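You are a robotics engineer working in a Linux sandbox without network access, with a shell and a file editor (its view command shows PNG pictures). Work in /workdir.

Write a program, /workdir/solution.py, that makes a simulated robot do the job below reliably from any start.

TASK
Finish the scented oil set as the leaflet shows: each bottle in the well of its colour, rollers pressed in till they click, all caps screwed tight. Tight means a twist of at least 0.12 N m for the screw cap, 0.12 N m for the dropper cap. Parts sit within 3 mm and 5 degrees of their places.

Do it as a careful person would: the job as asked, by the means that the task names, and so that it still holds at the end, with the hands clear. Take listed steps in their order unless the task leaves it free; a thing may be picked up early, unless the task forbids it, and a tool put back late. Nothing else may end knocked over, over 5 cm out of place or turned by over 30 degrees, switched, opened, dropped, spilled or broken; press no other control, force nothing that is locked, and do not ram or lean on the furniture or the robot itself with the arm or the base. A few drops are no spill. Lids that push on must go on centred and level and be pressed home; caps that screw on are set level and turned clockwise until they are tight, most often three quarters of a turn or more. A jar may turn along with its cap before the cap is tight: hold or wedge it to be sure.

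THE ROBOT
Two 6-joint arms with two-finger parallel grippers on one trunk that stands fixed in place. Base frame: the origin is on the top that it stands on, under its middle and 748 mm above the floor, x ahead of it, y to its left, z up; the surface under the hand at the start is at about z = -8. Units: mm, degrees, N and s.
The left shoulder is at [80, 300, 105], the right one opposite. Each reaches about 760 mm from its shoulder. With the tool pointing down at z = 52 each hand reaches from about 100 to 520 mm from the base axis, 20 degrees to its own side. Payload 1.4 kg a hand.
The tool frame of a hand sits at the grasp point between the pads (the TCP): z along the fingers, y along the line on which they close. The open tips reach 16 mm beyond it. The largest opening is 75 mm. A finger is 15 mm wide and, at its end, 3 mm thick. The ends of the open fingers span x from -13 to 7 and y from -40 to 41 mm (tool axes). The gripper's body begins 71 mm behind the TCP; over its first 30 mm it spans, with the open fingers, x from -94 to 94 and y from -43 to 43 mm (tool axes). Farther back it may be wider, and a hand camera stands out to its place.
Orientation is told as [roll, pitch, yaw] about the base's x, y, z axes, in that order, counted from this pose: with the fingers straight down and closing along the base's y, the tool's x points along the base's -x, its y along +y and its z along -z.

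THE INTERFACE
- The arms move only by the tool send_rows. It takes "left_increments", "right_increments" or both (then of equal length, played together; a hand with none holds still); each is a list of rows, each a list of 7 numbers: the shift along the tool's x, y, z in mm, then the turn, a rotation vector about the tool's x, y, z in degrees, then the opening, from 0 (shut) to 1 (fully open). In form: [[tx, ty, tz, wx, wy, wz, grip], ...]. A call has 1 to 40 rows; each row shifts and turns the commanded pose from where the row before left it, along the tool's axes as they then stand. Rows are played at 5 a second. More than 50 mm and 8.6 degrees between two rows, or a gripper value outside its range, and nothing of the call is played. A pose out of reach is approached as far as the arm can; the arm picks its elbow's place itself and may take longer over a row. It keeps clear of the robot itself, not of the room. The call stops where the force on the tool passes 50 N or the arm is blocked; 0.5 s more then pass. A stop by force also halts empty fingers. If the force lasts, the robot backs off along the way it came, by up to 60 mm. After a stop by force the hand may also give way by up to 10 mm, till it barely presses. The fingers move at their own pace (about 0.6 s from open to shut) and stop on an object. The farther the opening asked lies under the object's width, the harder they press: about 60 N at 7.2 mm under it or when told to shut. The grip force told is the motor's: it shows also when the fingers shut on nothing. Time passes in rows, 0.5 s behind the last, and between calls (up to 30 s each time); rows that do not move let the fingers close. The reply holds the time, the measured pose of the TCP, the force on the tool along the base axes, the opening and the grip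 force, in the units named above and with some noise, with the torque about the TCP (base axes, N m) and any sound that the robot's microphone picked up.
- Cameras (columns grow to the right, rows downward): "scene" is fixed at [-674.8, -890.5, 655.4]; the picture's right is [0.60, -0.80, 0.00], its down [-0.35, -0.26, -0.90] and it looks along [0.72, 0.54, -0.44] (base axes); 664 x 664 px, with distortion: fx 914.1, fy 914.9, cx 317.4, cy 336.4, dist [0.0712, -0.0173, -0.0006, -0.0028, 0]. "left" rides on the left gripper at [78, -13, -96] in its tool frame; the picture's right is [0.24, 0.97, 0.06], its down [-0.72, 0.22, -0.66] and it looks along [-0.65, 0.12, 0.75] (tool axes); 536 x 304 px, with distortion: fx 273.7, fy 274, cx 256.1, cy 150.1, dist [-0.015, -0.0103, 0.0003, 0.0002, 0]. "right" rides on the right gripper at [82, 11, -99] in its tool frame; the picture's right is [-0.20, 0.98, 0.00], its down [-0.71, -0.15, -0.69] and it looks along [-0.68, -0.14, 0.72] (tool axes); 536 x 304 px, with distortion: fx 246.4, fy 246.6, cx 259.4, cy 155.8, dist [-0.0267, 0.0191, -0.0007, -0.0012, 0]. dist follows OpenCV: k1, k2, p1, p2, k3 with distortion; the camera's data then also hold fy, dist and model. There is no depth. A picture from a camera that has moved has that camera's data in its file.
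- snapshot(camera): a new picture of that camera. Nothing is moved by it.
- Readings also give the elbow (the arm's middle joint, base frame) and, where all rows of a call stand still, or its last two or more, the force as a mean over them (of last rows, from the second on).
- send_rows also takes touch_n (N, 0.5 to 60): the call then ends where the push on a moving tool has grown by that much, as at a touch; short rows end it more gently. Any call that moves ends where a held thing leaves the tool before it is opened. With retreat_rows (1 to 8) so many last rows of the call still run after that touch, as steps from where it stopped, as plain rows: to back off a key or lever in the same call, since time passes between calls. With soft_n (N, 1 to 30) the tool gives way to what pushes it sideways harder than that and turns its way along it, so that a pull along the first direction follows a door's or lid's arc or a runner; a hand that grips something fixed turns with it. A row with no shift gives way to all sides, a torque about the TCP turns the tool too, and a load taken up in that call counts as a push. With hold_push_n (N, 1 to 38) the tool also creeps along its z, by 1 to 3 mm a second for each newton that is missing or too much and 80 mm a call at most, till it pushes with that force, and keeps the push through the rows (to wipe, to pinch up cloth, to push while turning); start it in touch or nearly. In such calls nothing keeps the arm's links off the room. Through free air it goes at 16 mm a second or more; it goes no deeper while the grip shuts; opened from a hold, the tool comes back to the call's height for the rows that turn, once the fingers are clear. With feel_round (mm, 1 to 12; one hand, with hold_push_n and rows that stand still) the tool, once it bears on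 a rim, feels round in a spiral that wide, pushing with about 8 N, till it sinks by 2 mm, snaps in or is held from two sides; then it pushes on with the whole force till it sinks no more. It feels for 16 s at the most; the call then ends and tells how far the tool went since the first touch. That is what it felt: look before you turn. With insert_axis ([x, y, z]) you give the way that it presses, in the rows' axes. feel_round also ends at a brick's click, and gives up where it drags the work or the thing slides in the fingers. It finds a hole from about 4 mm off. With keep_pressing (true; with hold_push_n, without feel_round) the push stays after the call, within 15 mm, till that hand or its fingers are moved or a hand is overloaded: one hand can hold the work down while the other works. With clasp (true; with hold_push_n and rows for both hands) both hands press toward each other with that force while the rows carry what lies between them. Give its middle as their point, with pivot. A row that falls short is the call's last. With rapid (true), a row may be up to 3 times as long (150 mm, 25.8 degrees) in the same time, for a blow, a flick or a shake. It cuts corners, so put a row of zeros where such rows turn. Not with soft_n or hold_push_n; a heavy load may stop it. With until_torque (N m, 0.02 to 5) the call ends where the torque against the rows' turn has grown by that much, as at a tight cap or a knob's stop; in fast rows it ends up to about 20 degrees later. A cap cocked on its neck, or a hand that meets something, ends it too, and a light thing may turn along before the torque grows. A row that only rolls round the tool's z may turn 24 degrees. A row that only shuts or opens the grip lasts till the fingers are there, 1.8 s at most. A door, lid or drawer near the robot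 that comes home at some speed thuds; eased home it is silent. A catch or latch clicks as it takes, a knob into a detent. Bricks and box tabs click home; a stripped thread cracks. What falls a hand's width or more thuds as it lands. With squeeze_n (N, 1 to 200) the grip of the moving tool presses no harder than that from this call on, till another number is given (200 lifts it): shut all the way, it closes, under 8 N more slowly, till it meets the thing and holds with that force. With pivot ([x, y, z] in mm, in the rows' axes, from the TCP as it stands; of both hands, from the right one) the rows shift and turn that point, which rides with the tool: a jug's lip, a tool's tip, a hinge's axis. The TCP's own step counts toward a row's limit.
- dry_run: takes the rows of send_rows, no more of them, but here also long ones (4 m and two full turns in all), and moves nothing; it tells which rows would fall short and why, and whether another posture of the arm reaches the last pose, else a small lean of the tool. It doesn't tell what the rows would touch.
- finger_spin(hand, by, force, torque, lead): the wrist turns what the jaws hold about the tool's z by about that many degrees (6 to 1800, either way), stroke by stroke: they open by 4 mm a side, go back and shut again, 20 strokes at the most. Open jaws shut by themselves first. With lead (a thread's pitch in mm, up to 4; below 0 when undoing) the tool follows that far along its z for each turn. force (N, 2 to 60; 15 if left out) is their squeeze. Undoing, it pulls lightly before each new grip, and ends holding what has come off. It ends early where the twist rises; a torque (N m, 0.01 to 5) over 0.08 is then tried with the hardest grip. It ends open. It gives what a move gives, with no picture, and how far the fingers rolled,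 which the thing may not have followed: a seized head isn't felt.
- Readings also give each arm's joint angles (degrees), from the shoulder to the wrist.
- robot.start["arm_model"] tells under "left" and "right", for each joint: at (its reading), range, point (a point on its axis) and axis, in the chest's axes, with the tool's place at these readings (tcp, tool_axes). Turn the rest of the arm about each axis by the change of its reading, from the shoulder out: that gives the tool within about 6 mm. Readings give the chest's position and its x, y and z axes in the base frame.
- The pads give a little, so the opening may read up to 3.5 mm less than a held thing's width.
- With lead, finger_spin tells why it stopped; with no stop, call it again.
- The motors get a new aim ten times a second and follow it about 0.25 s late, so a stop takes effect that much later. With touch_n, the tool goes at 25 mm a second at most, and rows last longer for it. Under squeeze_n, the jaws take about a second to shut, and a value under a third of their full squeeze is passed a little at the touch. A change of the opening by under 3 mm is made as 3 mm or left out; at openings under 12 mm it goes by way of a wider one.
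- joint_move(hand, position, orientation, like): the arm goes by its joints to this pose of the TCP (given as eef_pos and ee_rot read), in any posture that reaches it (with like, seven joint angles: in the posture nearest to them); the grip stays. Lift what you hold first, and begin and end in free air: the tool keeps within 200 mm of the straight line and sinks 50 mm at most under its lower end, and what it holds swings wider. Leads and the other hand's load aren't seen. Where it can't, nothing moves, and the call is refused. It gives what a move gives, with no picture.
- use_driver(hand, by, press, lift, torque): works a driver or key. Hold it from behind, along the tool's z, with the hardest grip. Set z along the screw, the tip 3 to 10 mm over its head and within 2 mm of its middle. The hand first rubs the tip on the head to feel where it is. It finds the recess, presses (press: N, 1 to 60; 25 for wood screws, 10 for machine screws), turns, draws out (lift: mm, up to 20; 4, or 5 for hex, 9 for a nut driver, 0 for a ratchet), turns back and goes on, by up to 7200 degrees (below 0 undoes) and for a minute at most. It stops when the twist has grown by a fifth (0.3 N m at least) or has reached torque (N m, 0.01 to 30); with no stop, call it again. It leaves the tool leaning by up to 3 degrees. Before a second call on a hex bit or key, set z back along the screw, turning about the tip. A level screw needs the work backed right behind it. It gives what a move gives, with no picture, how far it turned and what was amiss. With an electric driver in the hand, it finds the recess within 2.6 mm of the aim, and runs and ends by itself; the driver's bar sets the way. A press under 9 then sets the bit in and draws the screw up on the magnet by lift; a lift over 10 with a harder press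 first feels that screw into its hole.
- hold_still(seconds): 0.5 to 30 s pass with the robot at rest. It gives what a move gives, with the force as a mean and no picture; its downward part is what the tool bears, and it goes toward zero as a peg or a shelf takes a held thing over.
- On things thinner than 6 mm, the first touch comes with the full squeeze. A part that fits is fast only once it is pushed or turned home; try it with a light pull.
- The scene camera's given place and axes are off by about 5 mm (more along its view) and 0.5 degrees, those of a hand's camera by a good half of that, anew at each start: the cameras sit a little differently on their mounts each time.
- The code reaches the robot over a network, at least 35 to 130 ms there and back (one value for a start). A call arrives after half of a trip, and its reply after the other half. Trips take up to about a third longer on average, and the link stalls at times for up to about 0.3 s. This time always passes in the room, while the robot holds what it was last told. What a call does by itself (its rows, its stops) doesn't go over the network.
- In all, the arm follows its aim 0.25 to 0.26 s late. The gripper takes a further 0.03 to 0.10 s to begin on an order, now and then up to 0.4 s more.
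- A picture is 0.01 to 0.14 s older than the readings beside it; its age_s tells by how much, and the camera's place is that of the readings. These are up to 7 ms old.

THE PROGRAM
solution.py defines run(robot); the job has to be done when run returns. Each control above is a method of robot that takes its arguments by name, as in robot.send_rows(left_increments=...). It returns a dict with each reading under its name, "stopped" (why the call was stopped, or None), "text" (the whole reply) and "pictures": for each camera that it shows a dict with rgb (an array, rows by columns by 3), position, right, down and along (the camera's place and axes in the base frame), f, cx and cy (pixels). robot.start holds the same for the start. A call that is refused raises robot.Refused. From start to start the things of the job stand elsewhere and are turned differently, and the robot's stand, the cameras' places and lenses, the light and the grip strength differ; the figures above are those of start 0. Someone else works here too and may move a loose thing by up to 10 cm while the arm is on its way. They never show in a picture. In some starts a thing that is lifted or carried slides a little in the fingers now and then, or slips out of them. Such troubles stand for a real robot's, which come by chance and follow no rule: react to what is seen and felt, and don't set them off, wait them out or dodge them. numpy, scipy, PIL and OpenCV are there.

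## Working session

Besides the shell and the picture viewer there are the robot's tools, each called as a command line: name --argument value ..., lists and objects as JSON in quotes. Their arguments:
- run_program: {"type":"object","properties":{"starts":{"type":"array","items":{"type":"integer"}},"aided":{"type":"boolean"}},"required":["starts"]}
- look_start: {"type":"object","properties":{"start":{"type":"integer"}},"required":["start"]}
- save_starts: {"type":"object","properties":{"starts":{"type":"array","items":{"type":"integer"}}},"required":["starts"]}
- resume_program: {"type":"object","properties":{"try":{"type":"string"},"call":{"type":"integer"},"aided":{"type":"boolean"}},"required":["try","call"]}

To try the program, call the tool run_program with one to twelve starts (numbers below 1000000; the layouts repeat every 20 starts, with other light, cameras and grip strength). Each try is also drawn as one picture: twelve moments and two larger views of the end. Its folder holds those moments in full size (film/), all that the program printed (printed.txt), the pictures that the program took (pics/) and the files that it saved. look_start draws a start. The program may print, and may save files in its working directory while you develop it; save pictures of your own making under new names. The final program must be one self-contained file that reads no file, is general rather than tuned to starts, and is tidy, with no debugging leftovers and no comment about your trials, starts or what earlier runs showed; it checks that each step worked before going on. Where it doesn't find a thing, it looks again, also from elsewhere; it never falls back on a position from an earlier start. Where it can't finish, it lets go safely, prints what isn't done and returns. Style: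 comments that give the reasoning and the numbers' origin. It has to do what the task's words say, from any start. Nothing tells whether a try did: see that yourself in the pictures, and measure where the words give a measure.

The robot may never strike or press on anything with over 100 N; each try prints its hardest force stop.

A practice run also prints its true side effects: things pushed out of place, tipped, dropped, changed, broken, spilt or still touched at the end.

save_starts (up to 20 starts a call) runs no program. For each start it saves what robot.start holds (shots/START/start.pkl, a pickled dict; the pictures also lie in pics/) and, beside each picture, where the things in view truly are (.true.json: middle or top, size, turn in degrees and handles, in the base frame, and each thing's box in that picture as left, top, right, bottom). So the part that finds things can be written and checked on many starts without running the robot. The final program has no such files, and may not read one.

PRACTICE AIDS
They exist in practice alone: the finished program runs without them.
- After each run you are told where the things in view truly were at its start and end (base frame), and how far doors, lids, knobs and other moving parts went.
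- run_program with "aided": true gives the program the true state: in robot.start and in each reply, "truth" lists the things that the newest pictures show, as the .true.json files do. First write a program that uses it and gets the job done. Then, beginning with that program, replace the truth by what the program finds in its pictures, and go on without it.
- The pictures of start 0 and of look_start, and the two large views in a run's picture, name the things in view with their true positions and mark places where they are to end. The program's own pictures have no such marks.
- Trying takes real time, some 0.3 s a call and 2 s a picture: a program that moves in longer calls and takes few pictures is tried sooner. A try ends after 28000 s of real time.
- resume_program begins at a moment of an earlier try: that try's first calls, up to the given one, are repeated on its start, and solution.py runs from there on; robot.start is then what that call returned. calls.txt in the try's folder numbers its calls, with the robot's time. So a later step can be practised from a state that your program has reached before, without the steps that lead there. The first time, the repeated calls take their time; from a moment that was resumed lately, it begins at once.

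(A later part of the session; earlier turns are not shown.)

```bash
cd /workdir && cat src/k_job.py src/j_fasten.py
```

```text
# ----------------------------------------------------------------------------------------
# The job, in the leaflet's order: bottles, rollers, screw caps, dropper cap.
# ----------------------------------------------------------------------------------------
PARTS = {**dict.fromkeys(COLOURS, 1), "cap": 3, "dropper": 1, "roller": 3}  # big ones are sought first
# Heights over a bottle's foot at which a part first meets it, rests loosely, and is home.
HEIGHTS = {"roller": (76, 69.3, 68), "cap": (77.3, 63.3, 63.3 - THREAD), "dropper": (122, 67.8, 67.8 - THREAD)}
STUCK = {"bottle": 2.5, "roller": 6, "cap": 4, "dropper": 4}  # higher over its rest, a part is put in anew
IN_WELL = [0.35, 0.35, 0.1, 0.2, 0.2, 1.2]  # the play of a bottle in its well
TRIES = 14  # for each part, regrips included


class Job:
    def __init__(self, robot):
        self.rig = Rig(robot)
        self.world = self.rig.world
        self.troubles = (Setback, robot.Refused, ValueError)  # the last: from NaN joints, out of reach
        self.todo = {"bottle": list(COLOURS), "roller": list(COLOURS[:3]),
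                     "cap": list(COLOURS[:3]), "dropper": ["marigold"]}
        self.rack, self.wells, self.bottles = None, {}, {}
        self.loose = []  # the parts that aren't in place yet
        self.placed = {}  # the others, by step and colour
        self.carry, self.deliveries = None, 0  # the plan for what is in a hand, and the tries with that grip

    def survey(self):
        world, (self.rack, views) = self.world, calibrate(self.rig)
        plain = table_maps(views, [], ["table"])["table"]
        world.fixtures += find_leaflet(views)
        world.table = free_table(plain, world.pose(self.rack), world.bodies())
        find_holder(world, views)
        self.wells = read_labels(world, self.rack, views)
        self.loose = [world.add(kind) for kind, count in PARTS.items() for _ in range(count)]
        self.bottles = {thing.kind: thing for thing in self.loose if thing.kind in COLOURS}
        self.persist(lambda: self.find_parts(views))
        world.table = free_table(plain, world.pose(self.rack), world.bodies())  # the parts explain more of it

    def find_parts(self, views):
        """What isn't found now is sought again when its turn comes."""
        kinds = [[thing for thing in self.loose if thing.kind == kind] for kind in PARTS]
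        if missing := [things for things in kinds if not find(self.rig, things, views, off_table=False)]:
            views = views + views_into_corners(self.rig)
        for things in missing:
            find(self.rig, things, views)
        return True

    def seat(self, step, colour):
        scale = self.world.scale
        if step == "bottle":
            return Seat(self.rack, shift(*scale * self.wells[colour]), scale * (RACK_TOP - WELL_FLOOR))
        meets, rests, _ = scale * np.array(HEIGHTS[step])
        return Seat(self.bottles[colour], shift(z=rests), meets - rests)

    def loosen(self, colour):
        """A bottle that has been touched may have shifted within its well's play."""
        self.world.put(self.bottles[colour], self.world.pose(self.bottles[colour]), IN_WELL)

    def in_the_way(self, colour):
        """The loose parts that lie in or over a bottle's well."""
        world, foot = self.world, seat_pose(self.world, self.seat("bottle", colour))[:3, 3]
        shaft = row_of_balls(foot + 8 * Z, foot + 60 * Z, world.scale * GRIP_PLACES[colour][0][3], 4)
        return [thing for thing in world.known() if thing in self.loose and thing.kind != colour
                and gap_to_bodies(shaft[None], [(thing.shape, world.sized(world.pose(thing)))]) < 0]

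    def seek(self, step, things):
        """Find what is needed next. A part that was lost over a seat may have dropped into it."""
        for thing in sorted(things, key=lambda thing: thing.last_seen is None):
            if thing.anchor is not None or thing.last_seen is None and any(
                    other.anchor is not None and other.kind == thing.kind for other in things):
                continue
            for colour in self.todo[step] if thing.last_seen is not None else []:
                near = norm((seat_pose(self.world, self.seat(step, colour))[:3, 3] - thing.last_seen)[:2]) < 30
                if near and thing.kind in (step, colour) and self.sight(thing, step, colour) is not None:
                    return self.place(thing, step, colour)
            find_again(self.rig, [thing])

    def take(self, step):
        """Pick up whichever part is easiest, or first what blocks a well."""
        rig = self.rig
        things = [thing for thing in self.loose if thing.kind == step or step == "bottle" and thing.kind in COLOURS]
        self.seek(step, things)
        if any(thing not in self.loose for thing in things):
            return
        rig.park_both()
        self.deliveries = 0
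        for colour in self.todo["bottle"]:
            if blocking := self.in_the_way(colour):
                sunk = blocking[0].kind == "roller" and self.world.middle(blocking[0])[2] < RACK_TOP
                self.carry = None if sunk else plan_aside(rig, blocking)
                if not self.carry:
                    half = self.world.scale * dict(WELLS)[self.wells[colour][1]]
                    self.carry = dig_out(rig, blocking[0], self.seat("bottle", colour), half)
                    return
                break
        else:
            seats = {colour: self.seat(step, colour) for colour in self.todo[step]}
            options = [(thing, colour) for thing in things for colour in seats
                       if thing.anchor is not None and thing.kind in (step, colour)]
            if not options:
                raise Setback(f"no {step} was found")
            self.carry = plan_carry(rig, options, seats, self.loose)
        pick_up(rig, self.carry.thing, self.carry.take)

    def place(self, thing, step, colour):
        self.loose.remove(thing)
        self.placed[step, colour] = thing

    def deliver(self, step):
        """Take the held part to its place, or to where it can be gripped better."""
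        rig, world, carry, thing = self.rig, self.world, self.carry, self.carry.thing
        self.deliveries += 1
        check_held(rig, thing, carry.take)
        if thing.kind not in COLOURS and (carry.colour or self.deliveries > 1):
            inspect(rig, thing)
        seats = {colour: self.seat(step, colour) for colour in self.todo[step]
                 if carry.colour and thing.kind in (step, colour) and self.deliveries <= 3}
        self.carry = carry._replace(spare=None)  # a second try goes elsewhere
        carry = plan_delivery(rig, carry, seats, seat_pose(world, self.seat(step, self.todo[step][0])))
        rig.forget_sounds()
        seat = seats[carry.colour] if carry.colour else table_seat(world, self.rack, carry.spare)
        put_down(rig, thing, carry.give, seat)
        self.carry = None
        if carry.colour:
            self.place(thing, step, carry.colour)
        let_go(rig, carry.give.hand)
        if not carry.colour:
            world.lose(thing)  # it may roll

    def sight(self, thing, step, colour):
        """Look for a part in its seat. Returns how high it is over where it rests loosely, or None."""
        world = self.world
        if step != "bottle":
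            self.loosen(colour)
        seat, scores = self.seat(step, colour), []
        lowest = 0 if step == "bottle" else HEIGHTS[step][2] - HEIGHTS[step][1]
        world.put(thing, seat_pose(world, seat), [0.6, 0.6, 1 if step == "bottle" else 5, 0, 0, 1.5])
        for view in itertools.islice(views_round(self.rig, world.middle(thing) + 8 * Z, [180, 230, 290], 58), 4):
            if step != "bottle":
                track(world, view, seat.host)
            scores.append(track(world, view, thing) or 0)
            if sum(score > SEEN for score in scores) >= 2 and height_over(world, thing, seat) > lowest - 3:
                self.rig.park_both()
                log("measure", step, colour, height_over(world, thing, seat))  # DEV
                return height_over(world, thing, seat)
        world.lose(thing)
        return None

    def measure(self, step, colour):
        thing = self.placed[step, colour]
        if (height := self.sight(thing, step, colour)) is not None:
            return height
        if step != "bottle":
            self.measure("bottle", colour)  # it may have gone with its bottle
        self.undo(step, colour)
        raise Lost(thing)

    def undo(self, step, colour):
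        """Count a part as loose again. What is fast on a bottle goes with it, unseen."""
        self.loose.append(self.placed.pop((step, colour)))
        self.todo[step] += [colour] * (colour not in self.todo[step])
        for rider in HEIGHTS if step == "bottle" else []:
            if (rider, colour) in self.placed:
                self.world.lose(self.placed[rider, colour])

    def finish(self, step, colour):
        """Press or screw a part home, and make sure that it is."""
        rig, thing = self.rig, self.placed[step, colour]
        height = self.measure(step, colour)
        if height > STUCK[step] and not rig.heard("snap"):
            self.undo(step, colour)
            raise Setback(f"the {step} ({colour}) hasn't gone down")
        if step == "roller" and not rig.heard("snap"):
            press_in(rig, thing)
        if step in ("cap", "dropper"):
            depth = self.world.scale * THREAD
            screw_on(rig, thing, self.world.pose(thing)[2, 3] - height - depth)
            if self.measure(step, colour) > -0.45 * depth:
                raise Setback(f"the {colour} bottle's {step} is tight too high up")
        self.loosen(colour)
        self.todo[step].remove(colour)
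        for rider, (_, _, home) in HEIGHTS.items():
            if (rider, colour) in self.placed and self.placed[rider, colour].anchor is None:
                pose = self.world.pose(self.bottles[colour]) @ shift(z=self.world.scale * home)
                self.world.put(self.placed[rider, colour], pose, ON_BOTTLE)

    def recover(self, trouble, keep=True):
        """Take the hands out of the way. What has gone astray counts as lost; what is still held
        is kept for another try."""
        print(f"Setback: {trouble}")
        log("SETBACK", trouble)  # DEV
        rig, world, astray = self.rig, self.world, getattr(trouble, "thing", None)
        if self.carry and (isinstance(trouble, Slipped) or not keep or not self.carry.thing.carrier):
            astray = self.carry.thing
        if astray in self.loose:
            world.lose(astray)
            self.carry = None
        elif astray in self.bottles.values() and astray.kind not in self.todo["bottle"]:
            self.todo["bottle"].append(astray.kind)
        # The hand that only watched goes first, as it stands in the other's way.
        for hand in sorted(SIDE, key=lambda hand: rig.arms[hand].at_work):
            with contextlib.suppress(*self.troubles):
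                if self.carry and rig.load(hand):
                    relax(rig, hand)
                    rig.lift(hand, np.clip(175 - world.tool(hand)[2, 3], 0, 70))
                    continue
                if rig.arms[hand].at_work:
                    let_go(rig, hand)
                rig.park(hand)

    def advance(self):
        """Do the next thing that is due. Returns whether that has finished a part."""
        step = next(step for step, colours in self.todo.items() if colours)
        colour = next((colour for colour in self.todo[step] if (step, colour) in self.placed), None)
        checkpoint(self, "JOB " + step)  # DEV
        if colour and not self.carry:
            self.finish(step, colour)
            return True
        if not self.carry:
            self.take(step)
        if self.carry:
            self.deliver(step)
        return False

    def persist(self, attempt):
        """Repeat an attempt till it says that it is done."""
        self.rig.setbacks = 0
        for _ in range(TRIES):
            try:
                if attempt():
                    return
            except self.troubles as trouble:
                self.rig.setbacks += 1
                self.recover(trouble)
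        raise Setback("too many tries")

    def work(self):
        if self.rack is None:  # DEV
            self.survey()
        while any(self.todo.values()):
            self.persist(self.advance)
        self.rig.park_both()


def run(robot):
    job = Job(robot)
    try:
        job.work()
    except job.troubles as trouble:
        job.recover(trouble, keep=False)
    left = [f"{step} ({colour})" for step, colours in job.todo.items() for colour in colours]
    print("Not done: " + ", ".join(left) if left else "The set is finished.")


# ----------------------------------------------------------------------------------------
# Pressing and screwing, with a grip from straight above: the wrist is too soft for it aslant.
# ----------------------------------------------------------------------------------------
FULL_SQUEEZE = 200  # N; this lifts the limit
MOST_PUSH = 42  # N: push fits take up to 32, friction takes some, and the robot stops at 50
TIGHT = 2 * 0.12  # N m: twice what is asked, as the reading scatters by 0.03
PITCH, THREAD = 2.1, 7.3  # mm that a cap sinks in one turn, and in all
SPIN_STEP = 6  # degrees a row


def stack_of(world, thing):
    """A bottle with all that is on it."""
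    return [other for other in world.known() if other.kind not in ("rack", "holder")
            and norm((world.middle(other) - world.middle(thing))[:2]) < 10]


def upright_stroke(rig, thing):
    """The holds of the hand that can turn a thing farthest, clockwise as seen from above.
    Their merit is the room that the joints have left for pushing."""
    world, strokes = rig.world, []
    grip = side_grip(thing.kind, world.scale, 0, 11)
    spins = turn("z", -np.arange(0, 720, SPIN_STEP))
    tools = world.pose(thing) @ spins @ inv(grip.held)
    for hand, arm in rig.arms.items():
        upright, q = world.joints(hand, tools), rig.leaned(hand, tools)
        good = (joint_room(upright) > -4) & (joint_room(q) > 0.2) & (np.abs(q[:, 5]) < JOINT_HIGH[5] - 3)
        if good.any():
            good[good] = rig.clearance(hand, q[good], grip.opening, stack_of(world, thing)) > 6
        merits = np.minimum(joint_room(upright), joint_room(upright + arm.lead_for(-MOST_PUSH * Z, TIP_MIDDLE, q)))
        for run in np.split(np.arange(len(good)), np.nonzero(~good)[0]):
            worth = np.sum(good[run] * np.minimum(joint_room(upright[run]) + 6, 12)) if len(run) else 0
            strokes.append((worth, [Hold(merits[k], hand, grip, spins[k]) for k in run if good[k]]))
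    stroke = max(strokes, key=lambda stroke: stroke[0])[1]
    log("stroke", len(stroke), stroke and stroke[0].hand, np.round([hold.merit for hold in stroke[::6]]))  # DEV
    if len(stroke) < 5:
        raise NoWay(f"no grip from above on the {thing.kind}")
    return stroke


def press_in(rig, thing):
    """Push a roller ever harder, till it is heard to snap in."""
    world, hold = rig.world, max(upright_stroke(rig, thing), key=lambda hold: hold.merit)
    arm = rig.arms[hold.hand]
    approach(rig, thing, hold)
    close_on(rig, thing, hold, FULL_SQUEEZE)
    tool = world.tool(hold.hand)

    def push(force):
        tool[2, 3] = world.tool(hold.hand)[2, 3]
        q = rig.leaned(hold.hand, tool)
        arm.send([q + arm.droop + arm.lead_for(-force * Z, TIP_MIDDLE, q)])
        log("  press", force, rig.miss(hold.hand, tool, TIP_MIDDLE)[:2], tool[2, 3], arm.force, arm.sounds)  # DEV

    for force in np.linspace(3, MOST_PUSH, 14):
        push(force)
        if rig.heard("snap"):
            break
    for share in (1, 0.6, 0.3, 0):  # the arm is bent, and has to straighten before it lets go
        push(share * force)
    let_go(rig, hold.hand)
    if not rig.heard("snap"):
        raise Setback("the roller didn't click")


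def twist(rig, thing, hold, angles):
    """Take the hand through angles about a cap's axis, clockwise from a hold, with a light push.
    Returns the torque that is read against it."""
    world, arm = rig.world, rig.arms[hold.hand]
    tools = world.pose(thing) @ turn("z", -np.array(angles)) @ hold.spin @ inv(hold.grip.held)
    tools[:, 2, 3] = world.tool(hold.hand)[2, 3]
    path = rig.leaned(hold.hand, tools)
    arm.follow(list(path), push=arm.lead_for(-3 * Z, TIP_MIDDLE, path), contact=None)
    return arm.moment[2]


def screw_on(rig, thing, tight_height):
    """Turn a cap stroke by stroke, with a grip that slips before it can strip the thread. Once
    the torque rises, go on in small steps with the full grip. The square well holds the bottle."""
    world, stroke = rig.world, upright_stroke(rig, thing)
    hold, span = stroke[0], SPIN_STEP * (len(stroke) - 1)
    arm, idle, torques, turned, snug_at = rig.arms[hold.hand], [0.07] * 3, [0, 0], 0, -np.inf
    approach(rig, thing, hold)
    while turned < 1.5 * 360 * THREAD / PITCH:
        angle = squeeze = 0
        while angle < span and np.mean(torques[-2:]) < TIGHT:
            snug = turned + angle < snug_at + 12
            wanted = FULL_SQUEEZE if snug or turned > 360 * THREAD / PITCH else CARRY_SQUEEZE + 5
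            if squeeze < wanted:
                close_on(rig, thing, hold, squeeze := wanted)
            angles = np.minimum(angle + (np.array([2]) if snug else SPIN_STEP * np.arange(1, 5)), span)
            reading, angle = twist(rig, thing, hold, angles), angles[-1]
            torques.append(reading - np.median(idle))  # what the free cap reads is the wrist's friction
            if torques[-1] > 0.07:
                snug_at = turned + angle
            else:
                idle.append(reading)
            if snug and len(torques) > 16 and np.percentile(torques[-16:], 20) > 0.65 * TIGHT:
                torques += [TIGHT] * 2  # the pads slip, but well over what is asked
        log("  stroke", turned, angle, arm.width, np.median(idle), (100 * np.array(torques[-24:])).astype(int) if snug_at > turned else "", arm.sounds)  # DEV
        turned += angle
        pose = world.pose(thing)
        pose[2, 3] = max(pose[2, 3] - world.scale * PITCH * angle / 360, tight_height)
        world.put(thing, pose, ON_BOTTLE)
        if np.mean(torques[-2:]) >= TIGHT:
            return let_go(rig, hold.hand)
        relax(rig, hold.hand)
        arm.grip(hold.grip.opening)
        tools = np.array([pose @ back.spin @ inv(hold.grip.held) for back in stroke[::-1]])
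        arm.follow(list(rig.leaned(hold.hand, tools)))
        rig.settle(hold.hand, tools[-1], (1, 1, 1.5, 2.5, 2.5, 4), TIP_MIDDLE)
    raise Setback(f"the {thing.kind} doesn't get tight")
```

```bash
cd /workdir && cat src/g_survey.py
```

```text
# ----------------------------------------------------------------------------------------
# The first look round.
# ----------------------------------------------------------------------------------------
HEADROOM = 75  # mm: while a tall thing's place is unknown, the hands keep above its height
ON_TABLE = [2, 2, 0.2, 0, 0, 5]  # how well the pose of a thing is known when it has been found


def sweep(rig, hand, offset=0.0):
    """Pictures straight down from 390 mm, higher than anything on the table. The wrist is
    cocked first to one side and then to the other, which covers all that the arm reaches."""
    postures = [(swing + offset, -20, 108, 76, 45, 100) for swing in range(-85, 46, 26)]
    postures += [(swing + offset, -20, 108, 76, 135, -100) for swing in range(45, -116, -20)]
    views = []
    rig.park(OTHER[hand])
    for q in postures:
        rig.go(hand, mirrored(hand, q))
        views.append(rig.look(hand))
    return views


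def fit_rack(world, rack, view, calibrated=False):
    """Calibrate by a picture if it shows the rack. Till an arm has seen the rack a few times,
    it may be off by more than half the wells' pitch, so the search widens step by step."""
    world.enter(view)
    doubt, pose, others = world.doubt(view, rack), world.sized(world.pose(rack)), world.bodies([rack])
    found = match([view], rack.shape, pose[None], others, 9, 1.5, every=3)
    if found.score < 0.58 and doubt > 2.5 and not calibrated:
        poses = variants("rack", pose, np.arange(-5, 6), (0.97, 1, 1.03))
        found = match([view], rack.shape, poses, others, 27, 1.5, every=3)
        if found.score < 0.52 and doubt > 10:
            found = find_rack(view) or found
    if (found.score > (PLAIN if calibrated else 0.5) and found.count > 40
            and norm(found.pose[:3, 3] - pose[:3, 3]) < 15 + 5 * doubt):
        world.fit(view, rack, found.pose, SURPRISE if calibrated else np.inf)


def circle_rack(rig, hand, rack, earlier):
    """Pictures of the rack from eight postures as unlike each other as can be, which tells the
    joints' errors apart. The hand stays above the bottles and short of the leaflet."""
    pose = rig.world.pose(rack)
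    rig.park(OTHER[hand])
    q = rig.viewpoints(hand, apply(pose, RACK_TOP * Z), [260, 300], [0, 20, 40])[0]
    far = rig.arm_balls(hand, q, 0)[2]
    q = q[(apply(inv(pose), far[..., :3])[..., 0] + far[..., 3]).max(1) < 150]
    views = [view for view in earlier if view.hand == hand]
    for _ in range(8 if len(q) else 0):
        unlike = norm((q[:, None] - [view.postures[hand].q for view in views]) * [2, 2, 2, 1, 1, 0.7])
        if rig.go_to_best(hand, q, unlike.min(1), HEADROOM + 12):
            views.append(rig.look(hand))
            fit_rack(rig.world, rack, views[-1])
    return [view for view in views if view not in earlier]


def calibrate(rig):
    """Find the rack and learn the arms' errors from it. Returns it and the pictures."""
    world, fingers, views, sightings = rig.world, [], [], []
    for hand, arm in rig.arms.items():
        arm.jump(mirrored(hand, [0, -5, 100, 80, 90, 0]))
    for hand, arm in rig.arms.items():
        for opening in (75, 50, 25, 12):
            arm.grip(opening)
            fingers.append(rig.look(hand))
            world.fit_fingers(fingers[-1])
        arm.grip(0)
    for offset in (0, 11):
        views += sweep(rig, "left", offset) + sweep(rig, "right", offset)
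        sightings = [(found, view) for view in views if (found := find_rack(view)) and found.score > 0.45]
        if sightings:
            break
    else:
        raise Setback("the rack wasn't found")
    found, view = max(sightings, key=lambda sighting: sighting[0].score)
    rack, vague = world.add("rack"), [30, 30, 0, 0, 0, 5]
    world.put(rack, rigid(found.pose), vague)
    world.enter(view)
    world.fit(view, rack, found.pose)
    for view in sorted(views, key=lambda view: norm(view.eye - found.pose[:3, 3])):
        fit_rack(world, rack, view)
    rig.catch_up()
    views = circle_rack(rig, "right", rack, views) + circle_rack(rig, "left", rack, views) + views
    with world.reconsidering():
        world.put(rack, world.pose(rack), vague)
        for view in fingers:
            world.fit_fingers(view)
        for view in views:
            fit_rack(world, rack, view)
    world.pin(rack)
    for view in views:
        world.enter(view)
    rig.catch_up()
    return rack, views


def find_holder(world, views):
    """The parts' holder is only in the way. It is long and its holes repeat, so the search starts
    again from where it has led."""
    found = []
    for guess in guesses(world, "holder", views, 4):
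        for _ in range(2):
            shown_in = best_views(views, guess.pose[:3, 3] + 22 * Z, world.bodies(), 7)
            poses = variants("holder", guess.pose, np.arange(-6, 7, 2))
            guess = best_pose(shown_in, "holder", poses, world.bodies(), 70, 2)
        found.append(guess)
    log("holder", *[guess.score for guess in found])  # DEV
    if found and (best := max(found, key=lambda guess: guess.score)).score > FOUND:
        world.put(world.add("holder"), rigid(best.pose), [2, 2, 0, 0, 0, 1.5])


def read_labels(world, rack, views):
    """The middle of each colour's well, in the rack's axes. The wide well is marigold's."""
    pose, fits = world.sized(world.pose(rack)), collections.Counter()
    places = [y for y, _ in WELLS]
    for y in places[:3]:
        spots = apply(pose, np.stack(grid(LABEL_X + np.array([-6, 6]), y + np.arange(-20, 21, 5), [RACK_TOP]), 1))
        for view in best_views(views, spots.mean(0), [], 6):
            for colour in COLOURS[:3]:
                fits[colour, y] += pixels_at(view.colour(colour), view.project(spots)[0]).mean()
    order = max(itertools.permutations(COLOURS[:3]),
                key=lambda order: sum(fits[pair] for pair in zip(order, places)))
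    log("labels", [int(v) for v in fits.values()])  # DEV
    return {colour: np.array([WELL_X, y, WELL_FLOOR]) for colour, y in zip((*order, "marigold"), places)}


def track(world, view, thing):
    """Look for a thing near where it is expected, and correct the estimate by it.
    Returns how well it fits (0 to 1), or None if too little of it is in sight."""
    pose = world.sized(world.pose(thing))
    if thing.carrier:
        pads = world.tool(thing.carrier) @ shift(z=10)
        poses = pads @ turn("y", [0, -3, 3, -6, 6]) @ inv(pads) @ pose
    else:
        poses = variants(thing.kind, pose, [0, -3, 3])
    reach = min(2 + 2.5 * world.doubt(view, thing), 9)
    found = match([view], thing.shape, poses, world.bodies([thing]), reach, 0.5, view.pose[:3, :2].T)
    world.surprise = 0  # DEV
    if found.count >= 15 and found.score > SEEN:
        if not world.fit(view, thing, found.pose, SURPRISE) and found.score > PLAIN:  # then it has shifted
            world.put(thing, world.own_pose(thing), thing.spread, thing.carrier)
            world.fit(view, thing, found.pose, SURPRISE)
    log("  track", view.hand, thing.kind, np.array([found.score, found.edges, found.colour]), int(found.count), round(world.surprise), as_six(inv(rigid(pose)) @ world.pose(thing)))  # DEV
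    return found.score if found.count >= 15 else None


def swap_ends(world, views, thing):
    """A cap's outline is the same both ways round. But at the open end, the middle is half as
    bright as the rim or less. Turns the cap round if the pictures say so, and returns whether."""
    if thing.kind != "cap":
        return False
    pose, votes = world.sized(world.pose(thing)), 0.0
    for view, (z, outward) in itertools.product(views, ((0, -1), (CAP_LENGTH, 1))):
        facing = outward * unit(view.eye - apply(pose, z * Z)) @ pose[:3, 2]
        rings = apply(pose, np.vstack([circle(radius, z, 24) for radius in (10, 7, 4)]))
        uv, shown = view.project(rings)
        shown = (shown & ~hidden(view.eye, rings, world.bodies([thing]) + view.hands)).reshape(3, -1).all(0)
        if facing > 0.25 and shown.mean() > 0.6:
            levels = np.log(pixels_at(view.image, uv).mean(1) + 0.03).reshape(3, -1)[:, shown]
            votes += outward * facing * (np.clip(np.median(levels[0]) - np.median(levels[1:]), 0, 0.7) - 0.25)
    log("  ends", votes)  # DEV
    if votes > 0.08:
        swapped = world.own_pose(thing) @ shift(z=world.scale * CAP_LENGTH) @ turn("x", 180)
        world.put(thing, swapped, thing.spread, thing.carrier)
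    return votes > 0.08


def observe(rig, hand):
    """A new picture, with the arm's calibration brought up to date by the rack and the holder."""
    view = rig.look(hand)
    for thing in rig.world.known():
        if thing.kind in ("rack", "holder"):
            fit_rack(rig.world, thing, view, calibrated=True)
    return view


def views_round(rig, point, distances, slant=38):
    """Pictures of a point from one side after another, for as long as more are asked for.
    `slant` is the best angle of sight from the vertical."""
    world, sides = rig.world, []
    headroom = HEADROOM * (not {*COLOURS, "holder"} <= {thing.kind for thing in world.known()})
    for hand in sorted(SIDE, key=lambda hand: abs(norm(shoulder(hand) - point) - 280)):
        rig.park(OTHER[hand])
        q, eyes = rig.viewpoints(hand, point, distances, slant + np.array([-26, -10, 2, 14]))
        shown = np.mean([~hidden(spot, eyes, world.bodies(), -1) for spot in point + circle(8, 0, 6)], 0)
        while len(q):
            unlike = np.min([angle_between(eyes - point, side) for side in sides] + [70 + 0 * shown], 0)
            merits = (7 * shown + unlike / 15 - np.abs(angle_between(eyes - point, Z) - slant) / 15
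                      - norm(eyes - point) / 40 - norm(q - rig.arms[hand].q) / 200 + rig.whim(len(q)))
            if not rig.go_to_best(hand, q, np.where(unlike > 10, merits, -np.inf), headroom):
                break
            view = observe(rig, hand)
            sides.append(view.eye - point)
            yield view


def confirm(rig, thing, ground):
    """Look closely whether such a thing rests over a point, and if so, enter its pose. One picture
    may be spoilt by glare or by something in the way."""
    world, kind, views, misses = rig.world, thing.kind, [], 0
    poses, point, slant = resting_poses(world, kind, ground, 10), ground + LOOKS[kind][1] * Z, 38
    if is_hole(ground):
        point, slant = ground + 26 * Z, 14
    for view in itertools.islice(views_round(rig, point, [165, 195, 235, 290, 360], slant), 5):
        found = best_pose([view], kind, poses, world.bodies(), 13, 1.0)
        log("confirm", kind, point.round(), np.array([found.score, found.edges, found.colour]), int(found.count), (apply(found.pose, MIDDLE[kind] * Z) - point).round(), round(heading(found.pose[:3, 2])))  # DEV
        if found.score < 0.75 * FOUND:
            misses += 1 if views or found.score > 0.4 * FOUND else 2
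            if misses > 1:
                break
            continue
        views.append(view)
        if len(views) > 2 and (found := best_pose(views, kind, poses, world.bodies(), 13, 1.0)).score > FOUND:
            if ground[2] and not is_real(world, views, kind, found):
                continue
            world.put(thing, rigid(found.pose), ON_TABLE)
            for earlier in views[::-1]:
                world.enter(earlier)
                track(world, earlier, thing)
            swap_ends(world, views, thing)
            rig.catch_up()
            return True
    return False


def try_guesses(rig, things, found, most):
    """Look at some guesses for lost things of one kind. Returns whether all are found then."""
    lost, tried = [thing for thing in things if thing.anchor is None], []
    for guess in found:
        ground = ground_of(things[0].kind, guess.pose)
        in_vain = sum(norm(ground - other) < 10 for other in rig.vain[things[0].kind])
        if lost and len(tried) < most and all(norm(ground - other) > 13 for other in tried) and in_vain < 2:
            if confirm(rig, lost[-1], ground):
                tried.append(np.append(rig.world.middle(lost.pop())[:2], ground[2]))
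            else:
                tried.append(ground)
                rig.vain[things[0].kind].append(ground)
    return not lost


def find(rig, things, views, off_table=True):
    """Find the lost ones among things of one kind, from the likely places in some pictures."""
    world, kind = rig.world, things[0].kind
    count = 24 if kind == "roller" else 10  # many pale spots pass for a roller
    return (all(thing.anchor is not None for thing in things)
            or try_guesses(rig, things, guesses(world, kind, views, count), 4 + len(things))
            or off_table and try_guesses(rig, things, guesses_off_table(world, kind, views), 2 + len(things)))


def views_into_corners(rig):
    """Pictures of what the rack, the holder and the robot's feet hide in a sweep."""
    world = rig.world
    points = [apply(world.pose(thing), y * Y)
              for thing in world.known() if thing.kind in ("rack", "holder") for y in (80, -80)]
    points += [np.array([90.0, y, 0]) for y in (-130, 130)]
    return [view for point in points
            for view in itertools.islice(views_round(rig, point + 62 * Z, [210, 260, 320], 24), 3)]


def find_again(rig, things):
    """Look for the first of some lost things: where it was, round there, then everywhere."""
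    views = []
    if (place := things[0].last_seen) is not None:
        if confirm(rig, things[0], place):
            return
        views = list(itertools.islice(views_round(rig, place + 30 * Z, [310, 360], 26), 5))
        if find(rig, things[:1], views):
            return
    offset = rig.random.uniform(-10, 10)
    views += sweep(rig, "left", offset) + sweep(rig, "right", offset)
    if not find(rig, things, views, off_table=False) and not find(rig, things, views + views_into_corners(rig)):
        del rig.vain[things[0].kind][::2]  # one of these may be right after all
```

```bash
cd /workdir && dev/sb 037_start47 | head -20; dev/lg2 037_start47 480 830 "" 150 | head -150
```

```text
037_start47 564:!roller doesn't go in taps22 h0.2 637:!roller isn't where 824:!no roller found
481 track left roller [.43 .44 .95] 86 1 [-.02 -.04 -.02 0. 0. -0.]
486 press 3.0 [-.12 -.49] 87.78 [-.6 .7 3.3] 
487 press 6.0 [-.12 -.23] 87.63 [.8 -1.6 5.5] 
488 press 9.0 [.21 -.53] 87.23 [1.4 .3 7.9] 
489 press 12.0 [.82 -.59] 86.85 [-1.1 .6 1.7] 
490 press 15.0 [1.22 -.27] 86.57 [2.2 -.9 14.9] 
491 press 18.0 [1.18 -.75] 86.39 [.9 .4 16.3] 
492 press 21.0 [1.56 -.77] 85.84 [-1.3 .3 19.5] snap
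493 press 21.0 [1.57 -.64] 84.62 [.1 .4 2.3] snap
494 press 12.6 [.91 -.92] 84.54 [.2 0. 12.7] snap
495 press 6.3 [.9 .01] 84.74 [1.4 .1 8.1] snap
496 press .0 [.68 .23] 85.69 [.3 -.1 .8] snap
501 plan roller [229. -255. 7.] 1.76 right lean -72 slack 11 w 14 5.11 6.48 2 rose
504 track right roller [.36 .37 .97] 140 0 [-.03 .39 .23 -.85 -0. 0.]
506 track right roller [.3 .31 .94] 143 0 [-.03 .18 -.04 -.82 0. 0.]
508 track right roller [.3 .34 .79] 144 4 [-.06 -0. .12 .94 0. -0.]
511 gripped 12.9 13.87
520 inhand .3 .32 [.75 -2.25 -6.]
520 track right roller [.36 .38 .88] 88 2 [-.04 -.1 .55 .16 -1.55 -0.]
520 track left roller [.39 .4 .95] 50 6 [-1.95 .15 -.45 -.06 -.59 .01]
520 track left roller [.37 .38 .96] 68 3 [.31 .05 .14 -.08 .12 .01]
520 track left roller [.29 .3 .94] 35 0 [-.01 -.01 .01 -.03 .05 0.]
522 deliver [('lavender', 6), ('rose', 6)]
527 track left rose [.42 .47 .8] 136 8 [.3 .03 -.02 -0. -.04 3.27]
527 track right rose [.38 .44 .74] 142 2 [.01 .23 0. -.03 .01 .22]
527 inhand .28 .29 [-.75 -0. 9.]
527 track left roller [.31 .32 .91] 54 1 [.04 -.03 .11 .1 -.15 -0.]
527 track right roller [.26 .32 .65] 87 1 [.04 .05 -.02 -.11 -.26 0.]
530 track left rose [.45 .5 .81] 127 1 [.05 -.06 0. .03 -.06 .17]
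530 track left roller [.4 .42 .9] 46 0 [.03 .01 .09 -.06 -.06 0.]
531 lower 9.95 11.12 [.31 -.71 .68 -.17 .09] 
532 lower 8.75 9.38 [.79 -.81 .96 .11 -.16] 
533 lower 7.55 7.66 [.42 -.19 1.15 .05 .08] 
534 lower 7.55 7.84 [.78 -.36 1.24 .27 -.06] 
535 lower 7.55 7.88 [-1.91 .94 1.18 .15 .64] 
536 lower 7.55 7.81 [.53 -.21 1.08 -.14 .07] 
537 lower 6.35 7.62 [-.79 .24 1.16 .06 .07] 
538 lower 6.35 5.51 [.29 -.11 1.2 -.53 .15] 
539 lower 5.15 5.64 [.31 .01 1.19 -.4 .13] 
540 lower 3.95 5.77 [-.03 -.75 1.05 -.23 .03] 
541 lower 2.75 5.68 [-.61 -1.03 1.07 .09 -.03] 
542 lower 1.55 5.87 [-.68 -2.22 -.57 .55 -.03] 
543 tap [0. 0.] 5.85 [-1.49 3.14]
544 tap [-.33 .3] 5.71 [-1.06 3.02]
545 tap [.06 -.63] 5.69 [.94 1.72]
546 tap [.47 .62] 5.56 [.01 2.3]
547 tap [-.89 -.16] 6.12 [-1.14 3.05]
548 tap [.85 -.54] 5.77 [-3.25 3.68]
549 tap [-.29 1.06] 5.41 [-1.62 3.16]
550 tap [-.55 -1.06] 5.9 [-.43 2.53]
551 tap [1.2 .44] 6.15 [-1.13 3.76]
552 tap [-1.25 .52] 5.89 [-.71 3.48]
553 tap [.6 -1.29] 5.85 [-.8 2.92]
554 tap [.45 1.42] 5.67 [-.14 2.85]
555 tap [-1.35 -.78] 5.95 [1.1 2.2]
556 tap [1.58 -.35] 6.19 [-.46 3.2]
557 tap [-.97 1.38] 5.72 [.01 2.86]
558 tap [-.23 -1.73] 6.02 [-1.5 3.01]
559 tap [1.38 1.16] 5.79 [1.64 2.39]
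560 tap [-1.85 .08] 5.83 [2.05 2.01]
561 tap [1.35 -1.35] 6.09 [1.93 2.04]
562 tap [-.09 1.96] 5.6 [1.31 2.94]
563 tap [-1.29 -1.54] 5.59 [-.25 2.45]
564 tap [2.04 .27] 5.24 [-.54 3.06]
564 SETBACK the roller doesn't go in
576 inhand .3 .3 [-1.5 -0. 3.]
576 track right roller [.27 .35 .58] 88 1 [-.06 .04 .06 -.14 1.5 0.]
576 track left roller [.42 .43 .94] 57 4 [1.42 -.22 .43 -.01 -.13 -.01]
576 track left roller [.45 .46 .95] 55 3 [-.17 -.04 .01 -0. .09 -.01]
576 track left roller [.43 .45 .9] 22 1 [-.04 .03 .02 -.07 .04 -0.]
578 deliver [('lavender', 6), ('rose', 6)]
583 track left lavender [.39 .5 .61] 165 1 [-.08 -.27 .05 .03 .06 .22]
583 track right lavender [.44 .48 .81] 133 5 [-.13 .19 -.02 .04 .04 -.36]
583 inhand .34 .35 [-.75 -0. 9.]
583 track left roller [.47 .48 .95] 53 1 [-.06 .03 .11 .02 -.22 0.]
583 track right roller [.28 .35 .63] 89 0 [.01 .01 0. -.1 -.07 0.]
585 track left lavender [.38 .52 .55] 161 0 [-.01 -.04 .01 -.02 .04 0.]
585 track left roller [.44 .45 .95] 57 1 [-.06 .07 .05 -.03 -.07 .01]
586 lower 8.85 1.54 [-.21 -1.15 -.68 .17 -.22] 
587 lower 7.65 9.7 [.02 -.66 -.4 .15 -.23] 
588 lower 6.45 7.84 [.61 -.75 -.17 .2 -.21] 
589 lower 6.45 7.64 [-.68 .23 -.05 .25 -0.] 
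590 lower 6.45 6.78 [-.03 -.26 -.18 -.4 .28] 
591 lower 5.25 6.22 [.01 .26 .09 -.27 .18] 
592 lower 4.05 5.26 [.55 .27 .11 -.32 .18] 
593 lower 2.85 2.77 [-.21 -.4 .13 .02 .03] 
594 lower -.15 1.78 [-.61 -1.21 .03 .05 .13] 
595 lower -3.15 1.47 [-.69 -1.35 .03 .04 -0.] 
595 down roller 1.47
602 track left lavender [.47 .5 .89] 159 8 [.69 -.08 .01 .06 .06 2.28]
602 track left roller [.35 .36 .95] 85 0 [.26 .12 .29 -0. 0. .01]
604 track left lavender [.42 .45 .89] 158 15 [-.1 .4 .04 .01 .01 -.48]
604 track left roller [.55 .56 .95] 85 0 [.02 .04 .07 0. -0. -0.]
606 measure roller lavender .24
606 stroke 42 left [3. 22. 24. 24. 24. 24. 22.]
609 track left roller [.56 .57 .95] 111 3 [-.03 -.25 -.08 0. -0. -0.]
611 track left roller [.44 .46 .95] 107 0 [-.02 0. -.01 0. -0. -0.]
613 track left roller [.44 .45 .95] 99 1 [-.04 .01 -.03 -0. 0. 0.]
617 press 3.0 [-.1 .09] 87.92 [1.2 -.2 3.3] 
618 press 6.0 [-.1 .6] 87.72 [1.9 .2 5.1] 
619 press 9.0 [.01 .83] 87.35 [0. -.6 7.8] 
620 press 12.0 [.2 1.3] 87.07 [.7 -.1 11.7] 
621 press 15.0 [.31 1.62] 86.67 [.8 .7 15.3] 
622 press 18.0 [.43 1.39] 86.39 [-.3 .7 16.2] 
623 press 21.0 [.63 1.49] 86.14 [1.4 -.8 21.2] 
624 press 24.0 [1.13 2.09] 85.95 [1.4 .5 23.1] 
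625 press 27.0 [1.47 1.02] 85.37 [-.5 -.1 24.6] snap
626 press 27.0 [2.09 1.01] 82.75 [1.1 0. 25.4] snap
627 press 16.2 [-.01 .91] 81.98 [2.6 -1.4 17.8] snap
628 press 8.1 [-.4 .33] 83.85 [.8 -.1 9.2] snap
629 press .0 [-.08 .05] 84.93 [1.8 -.7 2.2] snap
634 plan roller [345. 91. 7.] 7.58 left lean 152 slack 7 w 20 6.38 6.39 1 [394. 212.]
637 track left roller [.19 .2 .92] 134 0 [0. 0. 0. -0. -0. 0.]
637 again .24 [.6 -6.34 0.]
637 SETBACK the roller isn't where it was
644 confirm roller [345. 91. 8.] [.32 0. 0.] 0 [8. 3. -1.] 160
646 confirm roller [345. 91. 8.] [.52 .33 .97] 146 [1. 1. -1.] 107
648 confirm roller [345. 91. 8.] [.48 .29 .96] 154 [4. 2. -1.] 96
650 confirm roller [345. 91. 8.] [.37 .26 .95] 140 [4. 5. -1.] 89
652 confirm roller [345. 91. 8.] [.36 .31 .97] 139 [2. 3. -1.] 97
664 confirm roller [349. 91. 8.] [.34 0. 0.] 0 [4. 2. -1.] -70
666 confirm roller [349. 91. 8.] [.35 .28 .97] 132 [-2. -2. -1.] -14
668 confirm roller [349. 91. 8.] [.37 .27 .96] 140 [2. -0. -1.] 44
670 confirm roller [349. 91. 8.] [.4 .26 .93] 133 [1. 1. -1.] 71
672 confirm roller [349. 91. 8.] [.31 0. 0.] 0 [4. -4. -1.] 170
738 confirm roller [349. 91. 8.] [.39 0. 0.] 0 [3. -5. -1.] -130
740 confirm roller [349. 91. 8.] [.3 0. 0.] 0 [-10. 6. -1.] 150
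742 confirm roller [349. 91. 8.] [.29 0. 0.] 0 [5. -2. -1.] -20
744 confirm roller [349. 91. 8.] [.41 .26 .96] 148 [-3. -1. -1.] 146
746 confirm roller [349. 91. 8.] [.36 0. 0.] 0 [3. 0. -1.] 120
750 confirm roller [572. -103. 8.] [.41 .26 .97] 134 [2. -1. -1.] -69
752 confirm roller [572. -103. 8.] [.36 0. 0.] 0 [3. 1. -1.] -60
754 confirm roller [572. -103. 8.] [.27 0. 0.] 0 [-2. 5. -1.] 180
756 confirm roller [572. -103. 8.] [.38 0. 0.] 0 [2. 0. -1.] -60
758 confirm roller [572. -103. 8.] [.38 .28 .96] 129 [-4. 8. -1.] -159
804 confirm roller [576. -105. 8.] [.4 0. 0.] 0 [-1. 1. -1.] -60
806 confirm roller [576. -105. 8.] [.23 0. 0.] 0 [-3. 5. 4.] 0
808 confirm roller [576. -105. 8.] [.38 0. 0.] 0 [-1. 2. -1.] -60
810 confirm roller [576. -105. 8.] [.45 0. 0.] 0 [-1. 0. -1.] -50
812 confirm roller [576. -105. 8.] [.35 0. 0.] 0 [-2. 1. -1.] -60
816 confirm roller [64. 404. 23.] [.32 .32 .97] 142 [6. 1. -1.] 86
818 confirm roller [64. 404. 23.] [.18 .21 .69] 143 [-10. 14. -1.] -32
820 confirm roller [64. 404. 23.] [.36 .37 .97] 144 [-5. -3. -1.] -84
822 confirm roller [64. 404. 23.] [.22 .22 .97] 152 [-7. -9. -1.] -94
824 SETBACK no roller was found
```

```bash
cd /workdir && cat tmp/v3.py | head -50; python3 tmp/v3.py 45 037_start47:637,644,646,648,650,652,666,668:353,89,0 2>&1 | tail -3
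```

```text
import sys;sys.path[:0]=['/workdir/build','/workdir/dev']
from dv import *
"""v3 half RUN:n,n[:kind] ..."""
half=float(sys.argv[1]);C=[]
for a in sys.argv[2:]:
    a=a.split(':');R=Run(a[0])
    for n in map(int,a[1].split(',')):
        n=max(k for k in R.V if k<=n)
        if len(a)>2: p=np.array(eval(a[2]),float) if ',' in a[2] else a[2] if a[2] in SIDE else apply([x for x in R.V[n][1] if x[0]==a[2]][0][1],68*Z*(a[2] in COLOURS))
        else: k=[x for x in R.V[n][1] if x[2]][0];p=apply(k[1],SHAPES[k[0]].bounds.corners[:,2].min()*Z*.6)
        C.append((R,n,p))
o=min(260,1400//len(C))
cv2.imwrite('tmp/a.png',np.vstack([np.hstack([R.crop(n,p,half,o,ov) for R,n,p in C]) for ov in (0,1)]))
```

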